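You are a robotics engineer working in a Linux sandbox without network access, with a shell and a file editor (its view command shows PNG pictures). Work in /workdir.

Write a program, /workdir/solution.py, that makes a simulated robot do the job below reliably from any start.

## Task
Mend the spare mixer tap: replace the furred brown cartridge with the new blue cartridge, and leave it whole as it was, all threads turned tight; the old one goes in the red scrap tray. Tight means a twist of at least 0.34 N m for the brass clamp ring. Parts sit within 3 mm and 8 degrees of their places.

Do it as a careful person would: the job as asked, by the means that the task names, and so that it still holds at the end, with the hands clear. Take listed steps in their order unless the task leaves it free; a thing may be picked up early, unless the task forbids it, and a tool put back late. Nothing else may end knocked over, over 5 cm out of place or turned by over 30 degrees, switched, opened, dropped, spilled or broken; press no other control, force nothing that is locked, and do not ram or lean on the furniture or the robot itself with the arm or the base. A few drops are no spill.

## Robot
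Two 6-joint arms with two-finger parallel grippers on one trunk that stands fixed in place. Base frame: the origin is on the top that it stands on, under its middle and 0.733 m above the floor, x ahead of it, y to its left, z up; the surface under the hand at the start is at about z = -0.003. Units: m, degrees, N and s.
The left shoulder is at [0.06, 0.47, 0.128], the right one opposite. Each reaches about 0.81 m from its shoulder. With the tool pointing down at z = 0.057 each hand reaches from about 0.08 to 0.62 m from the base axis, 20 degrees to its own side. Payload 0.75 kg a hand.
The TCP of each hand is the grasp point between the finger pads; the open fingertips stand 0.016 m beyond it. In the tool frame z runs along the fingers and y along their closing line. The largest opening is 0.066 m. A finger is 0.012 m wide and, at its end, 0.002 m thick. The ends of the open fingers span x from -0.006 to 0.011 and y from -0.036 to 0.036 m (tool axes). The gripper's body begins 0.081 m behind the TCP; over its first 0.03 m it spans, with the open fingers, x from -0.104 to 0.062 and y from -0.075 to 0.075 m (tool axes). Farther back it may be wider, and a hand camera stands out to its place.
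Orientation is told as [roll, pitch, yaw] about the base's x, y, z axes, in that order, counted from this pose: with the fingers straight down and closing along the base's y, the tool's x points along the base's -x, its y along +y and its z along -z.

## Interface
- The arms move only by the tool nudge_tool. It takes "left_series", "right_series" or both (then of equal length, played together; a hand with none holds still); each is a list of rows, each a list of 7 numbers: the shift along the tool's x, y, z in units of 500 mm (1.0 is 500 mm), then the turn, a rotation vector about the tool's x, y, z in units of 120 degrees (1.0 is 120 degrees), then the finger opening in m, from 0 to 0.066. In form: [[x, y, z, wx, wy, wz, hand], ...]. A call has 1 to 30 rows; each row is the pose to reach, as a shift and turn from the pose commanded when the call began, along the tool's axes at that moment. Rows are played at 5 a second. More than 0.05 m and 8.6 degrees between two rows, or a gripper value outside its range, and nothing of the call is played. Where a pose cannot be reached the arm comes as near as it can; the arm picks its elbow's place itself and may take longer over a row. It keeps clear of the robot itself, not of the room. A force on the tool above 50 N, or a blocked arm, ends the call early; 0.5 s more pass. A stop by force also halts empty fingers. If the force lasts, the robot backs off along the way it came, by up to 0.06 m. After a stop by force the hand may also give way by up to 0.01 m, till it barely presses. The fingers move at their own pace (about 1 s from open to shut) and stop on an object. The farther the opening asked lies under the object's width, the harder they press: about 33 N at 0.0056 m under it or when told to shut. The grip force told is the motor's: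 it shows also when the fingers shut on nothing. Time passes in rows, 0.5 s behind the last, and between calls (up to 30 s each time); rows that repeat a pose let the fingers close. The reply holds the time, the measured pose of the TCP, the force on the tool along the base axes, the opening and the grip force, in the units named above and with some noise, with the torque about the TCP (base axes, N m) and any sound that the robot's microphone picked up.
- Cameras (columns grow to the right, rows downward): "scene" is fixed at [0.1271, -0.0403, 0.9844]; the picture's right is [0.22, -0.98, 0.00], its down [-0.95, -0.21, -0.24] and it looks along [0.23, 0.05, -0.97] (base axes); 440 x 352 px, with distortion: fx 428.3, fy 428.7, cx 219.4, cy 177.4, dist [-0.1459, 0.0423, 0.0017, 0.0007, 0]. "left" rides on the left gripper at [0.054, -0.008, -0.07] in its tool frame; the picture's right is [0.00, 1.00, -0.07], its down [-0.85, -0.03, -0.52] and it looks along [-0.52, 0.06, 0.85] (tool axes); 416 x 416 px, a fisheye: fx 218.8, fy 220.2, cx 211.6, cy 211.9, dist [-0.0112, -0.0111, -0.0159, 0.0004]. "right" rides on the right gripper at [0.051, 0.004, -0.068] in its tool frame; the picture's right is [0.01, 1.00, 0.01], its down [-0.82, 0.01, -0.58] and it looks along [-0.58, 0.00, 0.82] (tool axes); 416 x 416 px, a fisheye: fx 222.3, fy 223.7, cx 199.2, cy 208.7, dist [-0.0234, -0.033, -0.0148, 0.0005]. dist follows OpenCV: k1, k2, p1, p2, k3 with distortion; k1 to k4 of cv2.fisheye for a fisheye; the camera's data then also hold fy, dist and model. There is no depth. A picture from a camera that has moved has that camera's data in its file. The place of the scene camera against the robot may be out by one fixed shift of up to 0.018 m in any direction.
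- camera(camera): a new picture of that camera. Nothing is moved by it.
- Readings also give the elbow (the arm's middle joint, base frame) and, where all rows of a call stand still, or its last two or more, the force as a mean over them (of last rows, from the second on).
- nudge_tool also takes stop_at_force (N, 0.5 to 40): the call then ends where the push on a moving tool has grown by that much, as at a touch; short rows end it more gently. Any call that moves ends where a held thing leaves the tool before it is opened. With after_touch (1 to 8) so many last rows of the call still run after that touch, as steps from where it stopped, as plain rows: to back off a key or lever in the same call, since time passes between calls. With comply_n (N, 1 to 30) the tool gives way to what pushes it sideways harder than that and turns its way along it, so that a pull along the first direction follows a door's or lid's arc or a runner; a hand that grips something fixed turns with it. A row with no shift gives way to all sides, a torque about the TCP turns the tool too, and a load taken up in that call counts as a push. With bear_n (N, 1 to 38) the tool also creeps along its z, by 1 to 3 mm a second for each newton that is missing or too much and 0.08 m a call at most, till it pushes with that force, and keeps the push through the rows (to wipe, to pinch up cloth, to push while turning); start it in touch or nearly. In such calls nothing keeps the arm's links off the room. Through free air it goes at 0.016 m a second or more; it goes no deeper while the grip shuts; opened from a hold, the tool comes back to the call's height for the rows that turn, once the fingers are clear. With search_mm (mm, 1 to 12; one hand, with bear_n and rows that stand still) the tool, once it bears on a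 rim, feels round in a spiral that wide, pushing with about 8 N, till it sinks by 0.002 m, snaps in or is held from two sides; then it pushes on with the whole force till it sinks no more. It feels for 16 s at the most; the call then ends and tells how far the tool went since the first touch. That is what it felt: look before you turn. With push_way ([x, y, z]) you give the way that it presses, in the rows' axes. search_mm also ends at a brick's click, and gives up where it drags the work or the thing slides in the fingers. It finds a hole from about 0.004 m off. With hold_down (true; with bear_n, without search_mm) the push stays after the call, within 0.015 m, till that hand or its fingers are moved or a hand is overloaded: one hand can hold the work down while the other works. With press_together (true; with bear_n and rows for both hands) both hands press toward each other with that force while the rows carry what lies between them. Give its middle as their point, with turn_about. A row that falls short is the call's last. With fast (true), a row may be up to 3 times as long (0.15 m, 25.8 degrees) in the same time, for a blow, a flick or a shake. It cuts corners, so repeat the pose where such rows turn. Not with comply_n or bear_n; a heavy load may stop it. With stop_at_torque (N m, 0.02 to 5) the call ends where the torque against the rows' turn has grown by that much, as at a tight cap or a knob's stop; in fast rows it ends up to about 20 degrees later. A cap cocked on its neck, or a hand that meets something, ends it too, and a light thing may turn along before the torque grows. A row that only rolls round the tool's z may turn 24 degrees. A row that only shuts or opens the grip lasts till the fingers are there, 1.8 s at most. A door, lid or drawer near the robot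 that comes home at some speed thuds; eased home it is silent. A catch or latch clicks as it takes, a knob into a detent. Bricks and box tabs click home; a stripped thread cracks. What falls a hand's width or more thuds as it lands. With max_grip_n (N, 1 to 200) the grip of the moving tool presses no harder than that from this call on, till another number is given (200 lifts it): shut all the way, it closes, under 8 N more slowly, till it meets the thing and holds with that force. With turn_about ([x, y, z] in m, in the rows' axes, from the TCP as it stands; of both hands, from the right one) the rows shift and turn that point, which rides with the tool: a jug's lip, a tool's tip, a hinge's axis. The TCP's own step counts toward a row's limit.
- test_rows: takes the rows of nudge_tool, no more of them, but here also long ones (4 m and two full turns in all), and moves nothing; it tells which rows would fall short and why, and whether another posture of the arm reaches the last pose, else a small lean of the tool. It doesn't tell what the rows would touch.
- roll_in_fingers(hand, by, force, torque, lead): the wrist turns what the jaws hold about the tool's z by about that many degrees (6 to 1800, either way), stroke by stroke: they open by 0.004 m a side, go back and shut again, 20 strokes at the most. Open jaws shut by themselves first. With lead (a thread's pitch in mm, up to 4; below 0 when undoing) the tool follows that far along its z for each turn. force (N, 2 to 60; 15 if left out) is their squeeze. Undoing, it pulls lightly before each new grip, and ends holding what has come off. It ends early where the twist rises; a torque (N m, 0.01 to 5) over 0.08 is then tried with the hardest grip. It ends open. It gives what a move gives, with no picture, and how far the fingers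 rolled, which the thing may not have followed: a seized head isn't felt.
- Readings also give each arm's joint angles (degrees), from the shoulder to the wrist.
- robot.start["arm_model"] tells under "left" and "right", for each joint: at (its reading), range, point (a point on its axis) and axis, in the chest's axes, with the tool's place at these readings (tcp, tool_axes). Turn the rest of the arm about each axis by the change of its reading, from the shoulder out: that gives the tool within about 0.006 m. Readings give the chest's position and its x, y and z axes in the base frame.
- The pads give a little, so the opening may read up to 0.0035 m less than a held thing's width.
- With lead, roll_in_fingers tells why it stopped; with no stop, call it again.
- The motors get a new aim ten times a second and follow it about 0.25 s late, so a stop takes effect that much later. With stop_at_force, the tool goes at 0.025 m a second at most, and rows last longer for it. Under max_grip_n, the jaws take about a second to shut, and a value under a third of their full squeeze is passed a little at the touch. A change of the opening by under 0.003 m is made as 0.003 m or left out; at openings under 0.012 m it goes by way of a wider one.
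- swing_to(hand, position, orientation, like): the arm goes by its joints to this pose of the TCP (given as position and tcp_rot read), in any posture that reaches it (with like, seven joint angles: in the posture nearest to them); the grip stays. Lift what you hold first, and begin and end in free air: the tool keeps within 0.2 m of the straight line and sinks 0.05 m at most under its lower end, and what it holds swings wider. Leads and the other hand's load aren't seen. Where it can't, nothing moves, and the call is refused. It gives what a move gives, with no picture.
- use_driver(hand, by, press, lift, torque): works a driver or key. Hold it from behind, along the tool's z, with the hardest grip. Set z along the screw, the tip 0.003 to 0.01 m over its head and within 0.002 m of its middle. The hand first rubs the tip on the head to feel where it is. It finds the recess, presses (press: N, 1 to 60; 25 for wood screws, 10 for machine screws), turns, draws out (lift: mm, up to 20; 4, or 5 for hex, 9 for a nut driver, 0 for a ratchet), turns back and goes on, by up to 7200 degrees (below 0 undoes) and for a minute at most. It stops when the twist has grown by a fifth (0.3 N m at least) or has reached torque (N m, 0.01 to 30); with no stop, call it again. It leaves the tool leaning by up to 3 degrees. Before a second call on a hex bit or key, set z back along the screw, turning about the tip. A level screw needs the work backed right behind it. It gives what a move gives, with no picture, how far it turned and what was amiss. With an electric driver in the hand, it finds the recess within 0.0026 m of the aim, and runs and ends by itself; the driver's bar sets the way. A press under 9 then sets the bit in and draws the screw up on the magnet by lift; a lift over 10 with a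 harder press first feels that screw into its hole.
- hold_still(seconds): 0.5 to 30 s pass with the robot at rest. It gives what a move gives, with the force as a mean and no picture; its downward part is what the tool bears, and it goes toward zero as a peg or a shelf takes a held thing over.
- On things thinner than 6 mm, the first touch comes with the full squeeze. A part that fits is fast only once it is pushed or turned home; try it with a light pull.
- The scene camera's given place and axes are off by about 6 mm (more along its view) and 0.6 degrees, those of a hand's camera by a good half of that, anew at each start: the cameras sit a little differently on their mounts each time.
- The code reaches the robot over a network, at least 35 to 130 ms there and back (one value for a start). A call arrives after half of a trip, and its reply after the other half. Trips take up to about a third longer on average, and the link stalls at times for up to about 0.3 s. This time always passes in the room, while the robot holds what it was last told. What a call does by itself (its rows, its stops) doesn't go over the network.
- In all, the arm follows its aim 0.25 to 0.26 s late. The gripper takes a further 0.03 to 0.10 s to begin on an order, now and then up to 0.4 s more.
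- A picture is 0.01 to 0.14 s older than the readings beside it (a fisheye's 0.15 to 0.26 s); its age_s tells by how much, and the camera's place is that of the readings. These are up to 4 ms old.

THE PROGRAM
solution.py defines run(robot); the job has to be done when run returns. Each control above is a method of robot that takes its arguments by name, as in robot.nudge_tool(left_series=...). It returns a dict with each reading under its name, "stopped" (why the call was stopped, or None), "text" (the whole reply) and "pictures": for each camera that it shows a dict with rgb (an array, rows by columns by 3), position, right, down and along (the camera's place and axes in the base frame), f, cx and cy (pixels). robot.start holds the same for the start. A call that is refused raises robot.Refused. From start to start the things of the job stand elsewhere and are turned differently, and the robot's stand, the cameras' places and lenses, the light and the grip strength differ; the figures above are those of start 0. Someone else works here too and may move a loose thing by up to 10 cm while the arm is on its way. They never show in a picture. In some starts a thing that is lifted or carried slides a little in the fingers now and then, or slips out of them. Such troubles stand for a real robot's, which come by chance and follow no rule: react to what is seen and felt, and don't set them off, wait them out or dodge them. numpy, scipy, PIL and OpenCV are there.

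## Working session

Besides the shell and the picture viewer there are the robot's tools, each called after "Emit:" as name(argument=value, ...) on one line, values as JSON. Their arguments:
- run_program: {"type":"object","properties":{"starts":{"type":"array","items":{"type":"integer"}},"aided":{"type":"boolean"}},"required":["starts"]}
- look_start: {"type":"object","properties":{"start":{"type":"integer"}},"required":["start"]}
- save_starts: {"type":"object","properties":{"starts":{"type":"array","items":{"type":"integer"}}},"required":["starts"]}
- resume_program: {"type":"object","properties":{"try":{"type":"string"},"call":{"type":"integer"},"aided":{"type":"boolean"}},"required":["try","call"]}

Start 0 reads:
time: 0.0
left_position: [0.3037, 0.1828, 0.2973]
left_tcp_rot: [0.6, 0.5, -0.1]
left_contact_force: [-0.5, -0.2, -0.4]
left_ft_torque: [0.01, -0.06, 0.01]
left_gripper_width: 0.0659
left_grip_force: 0.1
left_joint angles: [49.7, 5.8, 0.0, 69.4, 0.0, 105.6, 49.5]
left_elbow: [0.1181, 0.402, 0.421]
right_position: [0.2769, -0.0879, 0.2969]
right_tcp_rot: [-0.8, 0.4, -0.1]
right_contact_force: [-1.4, 0.1, -0.4]
right_ft_torque: [0.03, 0.04, -0.03]
right_gripper_width: 0.0659
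right_grip_force: 0.1
right_joint angles: [60.4, 21.1, 0.0, 47.3, 0.0, 112.5, 60.4]
right_elbow: [0.1411, -0.3279, 0.3859]
chest position: [-0.0001, 0.0002, 0.1278]
chest axes: [[1.0, -0.0003, 0.0], [0.0003, 1.0, 0.0], [0.0, 0.0, 1.0]]
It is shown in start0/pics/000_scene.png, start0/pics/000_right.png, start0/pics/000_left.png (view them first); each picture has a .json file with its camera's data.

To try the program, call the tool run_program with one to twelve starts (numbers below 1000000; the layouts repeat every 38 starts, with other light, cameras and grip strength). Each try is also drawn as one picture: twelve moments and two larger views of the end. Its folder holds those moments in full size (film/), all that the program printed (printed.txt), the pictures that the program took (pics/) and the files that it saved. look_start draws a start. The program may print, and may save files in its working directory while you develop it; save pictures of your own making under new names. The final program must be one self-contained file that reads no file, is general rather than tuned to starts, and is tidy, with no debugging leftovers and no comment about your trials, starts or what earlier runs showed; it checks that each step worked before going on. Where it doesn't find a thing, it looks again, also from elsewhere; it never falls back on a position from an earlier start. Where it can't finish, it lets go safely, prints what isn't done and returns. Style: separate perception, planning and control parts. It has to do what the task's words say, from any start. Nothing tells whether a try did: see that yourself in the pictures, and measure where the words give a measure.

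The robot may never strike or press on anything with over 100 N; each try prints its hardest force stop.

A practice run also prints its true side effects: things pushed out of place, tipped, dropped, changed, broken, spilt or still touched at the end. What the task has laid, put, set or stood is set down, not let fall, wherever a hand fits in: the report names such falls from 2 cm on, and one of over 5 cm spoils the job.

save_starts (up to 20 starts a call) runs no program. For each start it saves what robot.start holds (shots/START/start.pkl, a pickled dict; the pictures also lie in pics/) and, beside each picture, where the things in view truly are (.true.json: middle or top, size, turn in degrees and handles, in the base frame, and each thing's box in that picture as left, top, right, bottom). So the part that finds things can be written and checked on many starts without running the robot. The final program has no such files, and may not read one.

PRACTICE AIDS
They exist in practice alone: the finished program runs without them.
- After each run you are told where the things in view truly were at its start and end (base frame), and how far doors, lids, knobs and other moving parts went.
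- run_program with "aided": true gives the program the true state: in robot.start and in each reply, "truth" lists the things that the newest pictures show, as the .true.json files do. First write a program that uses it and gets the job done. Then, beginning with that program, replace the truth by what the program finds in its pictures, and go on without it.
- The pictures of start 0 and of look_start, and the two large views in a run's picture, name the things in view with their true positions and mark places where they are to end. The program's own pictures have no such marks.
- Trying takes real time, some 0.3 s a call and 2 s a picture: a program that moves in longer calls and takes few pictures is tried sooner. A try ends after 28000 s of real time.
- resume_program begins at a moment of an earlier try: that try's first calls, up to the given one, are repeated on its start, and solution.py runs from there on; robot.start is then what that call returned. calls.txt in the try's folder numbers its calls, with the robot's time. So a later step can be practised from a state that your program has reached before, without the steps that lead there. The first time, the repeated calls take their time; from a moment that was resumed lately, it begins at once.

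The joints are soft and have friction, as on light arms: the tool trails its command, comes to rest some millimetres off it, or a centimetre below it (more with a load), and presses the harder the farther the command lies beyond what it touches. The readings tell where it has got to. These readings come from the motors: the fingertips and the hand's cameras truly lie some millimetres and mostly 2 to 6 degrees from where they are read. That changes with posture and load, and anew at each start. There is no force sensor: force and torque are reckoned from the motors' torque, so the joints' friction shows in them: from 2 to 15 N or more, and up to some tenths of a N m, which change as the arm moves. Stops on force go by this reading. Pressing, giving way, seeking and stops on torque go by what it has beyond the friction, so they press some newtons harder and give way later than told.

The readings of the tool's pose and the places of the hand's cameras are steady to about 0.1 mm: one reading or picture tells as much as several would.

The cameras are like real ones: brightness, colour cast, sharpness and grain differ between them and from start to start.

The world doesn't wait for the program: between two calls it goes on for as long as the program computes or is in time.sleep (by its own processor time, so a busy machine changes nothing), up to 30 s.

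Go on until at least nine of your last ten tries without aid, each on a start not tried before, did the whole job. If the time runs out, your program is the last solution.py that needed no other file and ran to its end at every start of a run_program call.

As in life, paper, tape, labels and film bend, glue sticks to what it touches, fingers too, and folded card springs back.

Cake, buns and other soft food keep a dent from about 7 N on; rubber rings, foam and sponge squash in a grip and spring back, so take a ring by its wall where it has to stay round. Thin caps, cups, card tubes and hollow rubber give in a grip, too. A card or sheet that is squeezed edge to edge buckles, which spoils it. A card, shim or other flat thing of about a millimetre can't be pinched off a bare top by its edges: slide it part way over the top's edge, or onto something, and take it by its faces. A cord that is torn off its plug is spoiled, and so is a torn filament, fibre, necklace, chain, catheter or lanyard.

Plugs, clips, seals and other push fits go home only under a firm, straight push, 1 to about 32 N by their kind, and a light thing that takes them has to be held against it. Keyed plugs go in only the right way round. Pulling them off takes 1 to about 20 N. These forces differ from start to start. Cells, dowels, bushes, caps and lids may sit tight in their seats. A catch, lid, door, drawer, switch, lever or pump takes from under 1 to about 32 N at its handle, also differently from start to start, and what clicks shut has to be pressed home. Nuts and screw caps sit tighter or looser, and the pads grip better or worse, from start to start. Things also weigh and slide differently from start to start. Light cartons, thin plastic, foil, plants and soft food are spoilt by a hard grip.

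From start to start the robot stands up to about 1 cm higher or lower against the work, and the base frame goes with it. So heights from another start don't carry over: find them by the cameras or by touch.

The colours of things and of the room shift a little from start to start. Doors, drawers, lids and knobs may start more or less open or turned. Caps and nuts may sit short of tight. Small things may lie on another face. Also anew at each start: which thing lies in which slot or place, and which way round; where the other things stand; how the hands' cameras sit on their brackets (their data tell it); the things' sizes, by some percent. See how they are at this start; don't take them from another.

```bash
cd /workdir; ls -laR . | head -50; cat start0/pics/*.json; nproc; python3 -c "import cv2, scipy, numpy; print(cv2.__version__, scipy.__version__, numpy.__version__)"
```

```text
.:
total 16
drwxr-xr-x  4 agent agent 4096 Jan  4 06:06 .
drwxr-xr-x 22 root  root  4096 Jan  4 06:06 ..
drwxr-xr-x  2 agent agent 4096 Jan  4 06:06 pics
drwxr-xr-x  3 agent agent 4096 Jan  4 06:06 start0

./pics:
total 8
drwxr-xr-x 2 agent agent 4096 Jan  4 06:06 .
drwxr-xr-x 4 agent agent 4096 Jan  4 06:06 ..

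./start0:
total 12
drwxr-xr-x 3 agent agent 4096 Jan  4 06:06 .
drwxr-xr-x 4 agent agent 4096 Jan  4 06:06 ..
drwxr-xr-x 2 agent agent 4096 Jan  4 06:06 pics

./start0/pics:
total 744
drwxr-xr-x 2 agent agent   4096 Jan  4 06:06 .
drwxr-xr-x 3 agent agent   4096 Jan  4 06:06 ..
-rw-r--r-- 1 agent agent    275 Jan  1  1970 000_left.json
-rw-r--r-- 1 agent agent 245206 Jan  1  1970 000_left.png
-rw-r--r-- 1 agent agent    277 Jan  1  1970 000_right.json
-rw-r--r-- 1 agent agent 268455 Jan  1  1970 000_right.png
-rw-r--r-- 1 agent agent    275 Jan  1  1970 000_scene.json
-rw-r--r-- 1 agent agent 224419 Jan  1  1970 000_scene.png
{"position": [0.2501, 0.1736, 0.3669], "right": [0.0002, 0.9966, 0.0821], "down": [0.858, -0.0423, 0.5118], "along": [0.5135, 0.0703, -0.8552], "f": 218.8, "cx": 211.6, "cy": 211.9, "fy": 220.2, "dist": [-0.0112, -0.0111, -0.0159, 0.0004], "model": "fisheye", "age_s": 0.181}{"position": [0.2253, -0.0831, 0.3664], "right": [-0.0116, 0.9997, -0.0194], "down": [0.822, 0.0205, 0.5691], "along": [0.5694, -0.0093, -0.8221], "f": 222.3, "cx": 199.2, "cy": 208.7, "fy": 223.7, "dist": [-0.0234, -0.033, -0.0148, 0.0005], "model": "fisheye", "age_s": 0.209}{"position": [0.1271, -0.0403, 0.9844], "right": [0.218, -0.976, 0.0], "down": [-0.9479, -0.2117, -0.2382], "along": [0.2324, 0.0519, -0.9712], "f": 428.3, "cx": 219.4, "cy": 177.4, "fy": 428.7, "dist": [-0.1459, 0.0423, 0.0017, 0.0007, 0], "model": "radial", "age_s": 0.072}2
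4.12.0 1.16.1 2.3.5
```

View /workdir/start0/pics/000_scene.png

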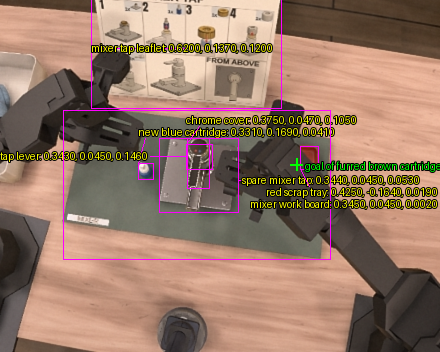

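View /workdir/start0/pics/000_right.png

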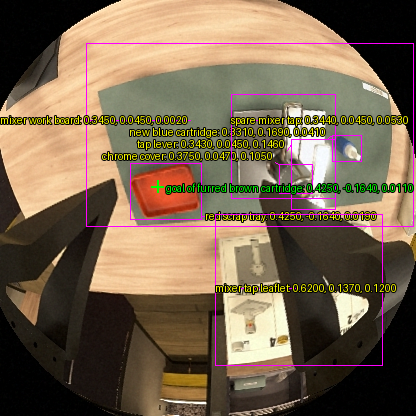

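View /workdir/start0/pics/000_left.png

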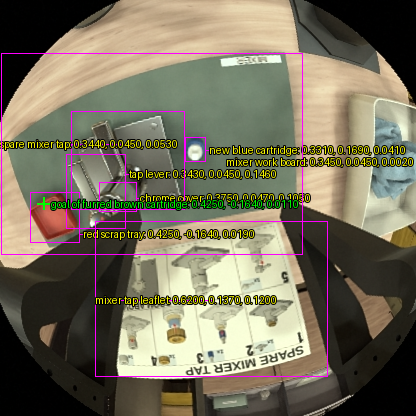

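Emit:
save_starts(starts=[0,1,2,3,4,5,6,7,8,9,10,11,12,13,14,15,16,17,18,19])

```text
shots/0: start.pkl, pics/000_scene.true.json, pics/000_right.true.json, pics/000_left.true.json
shots/1: start.pkl, pics/000_scene.true.json, pics/000_right.true.json, pics/000_left.true.json
shots/2: start.pkl, pics/000_scene.true.json, pics/000_right.true.json, pics/000_left.true.json
shots/3: start.pkl, pics/000_scene.true.json, pics/000_right.true.json, pics/000_left.true.json
shots/4: start.pkl, pics/000_scene.true.json, pics/000_right.true.json, pics/000_left.true.json
shots/5: start.pkl, pics/000_scene.true.json, pics/000_right.true.json, pics/000_left.true.json
shots/6: start.pkl, pics/000_scene.true.json, pics/000_right.true.json, pics/000_left.true.json
shots/7: start.pkl, pics/000_scene.true.json, pics/000_right.true.json, pics/000_left.true.json
shots/8: start.pkl, pics/000_scene.true.json, pics/000_right.true.json, pics/000_left.true.json
shots/9: start.pkl, pics/000_scene.true.json, pics/000_right.true.json, pics/000_left.true.json
shots/10: start.pkl, pics/000_scene.true.json, pics/000_right.true.json, pics/000_left.true.json
shots/11: start.pkl, pics/000_scene.true.json, pics/000_right.true.json, pics/000_left.true.json
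shots/12: start.pkl, pics/000_scene.true.json, pics/000_right.true.json, pics/000_left.true.json
shots/13: start.pkl, pics/000_scene.true.json, pics/000_right.true.json, pics/000_left.true.json
shots/14: start.pkl, pics/000_scene.true.json, pics/000_right.true.json, pics/000_left.true.json
shots/15: start.pkl, pics/000_scene.true.json, pics/000_right.true.json, pics/000_left.true.json
shots/16: start.pkl, pics/000_scene.true.json, pics/000_right.true.json, pics/000_left.true.json
shots/17: start.pkl, pics/000_scene.true.json, pics/000_right.true.json, pics/000_left.true.json
shots/18: start.pkl, pics/000_scene.true.json, pics/000_right.true.json, pics/000_left.true.json
shots/19: start.pkl, pics/000_scene.true.json, pics/000_right.true.json, pics/000_left.true.json
```

```bash
cd /workdir; ls -R shots | head -40; ls pics | head -20; cat shots/0/*.true.json 2>/dev/null | head -100
```

```text
shots:
0
1
10
11
12
13
14
15
16
17
18
19
2
3
4
5
6
7
8
9

shots/0:
pics
start.pkl

shots/0/pics:
000_left.json
000_left.png
000_left.true.json
000_right.json
000_right.png
000_right.true.json
000_scene.json
000_scene.png
000_scene.true.json

shots/1:
pics
start.pkl
```

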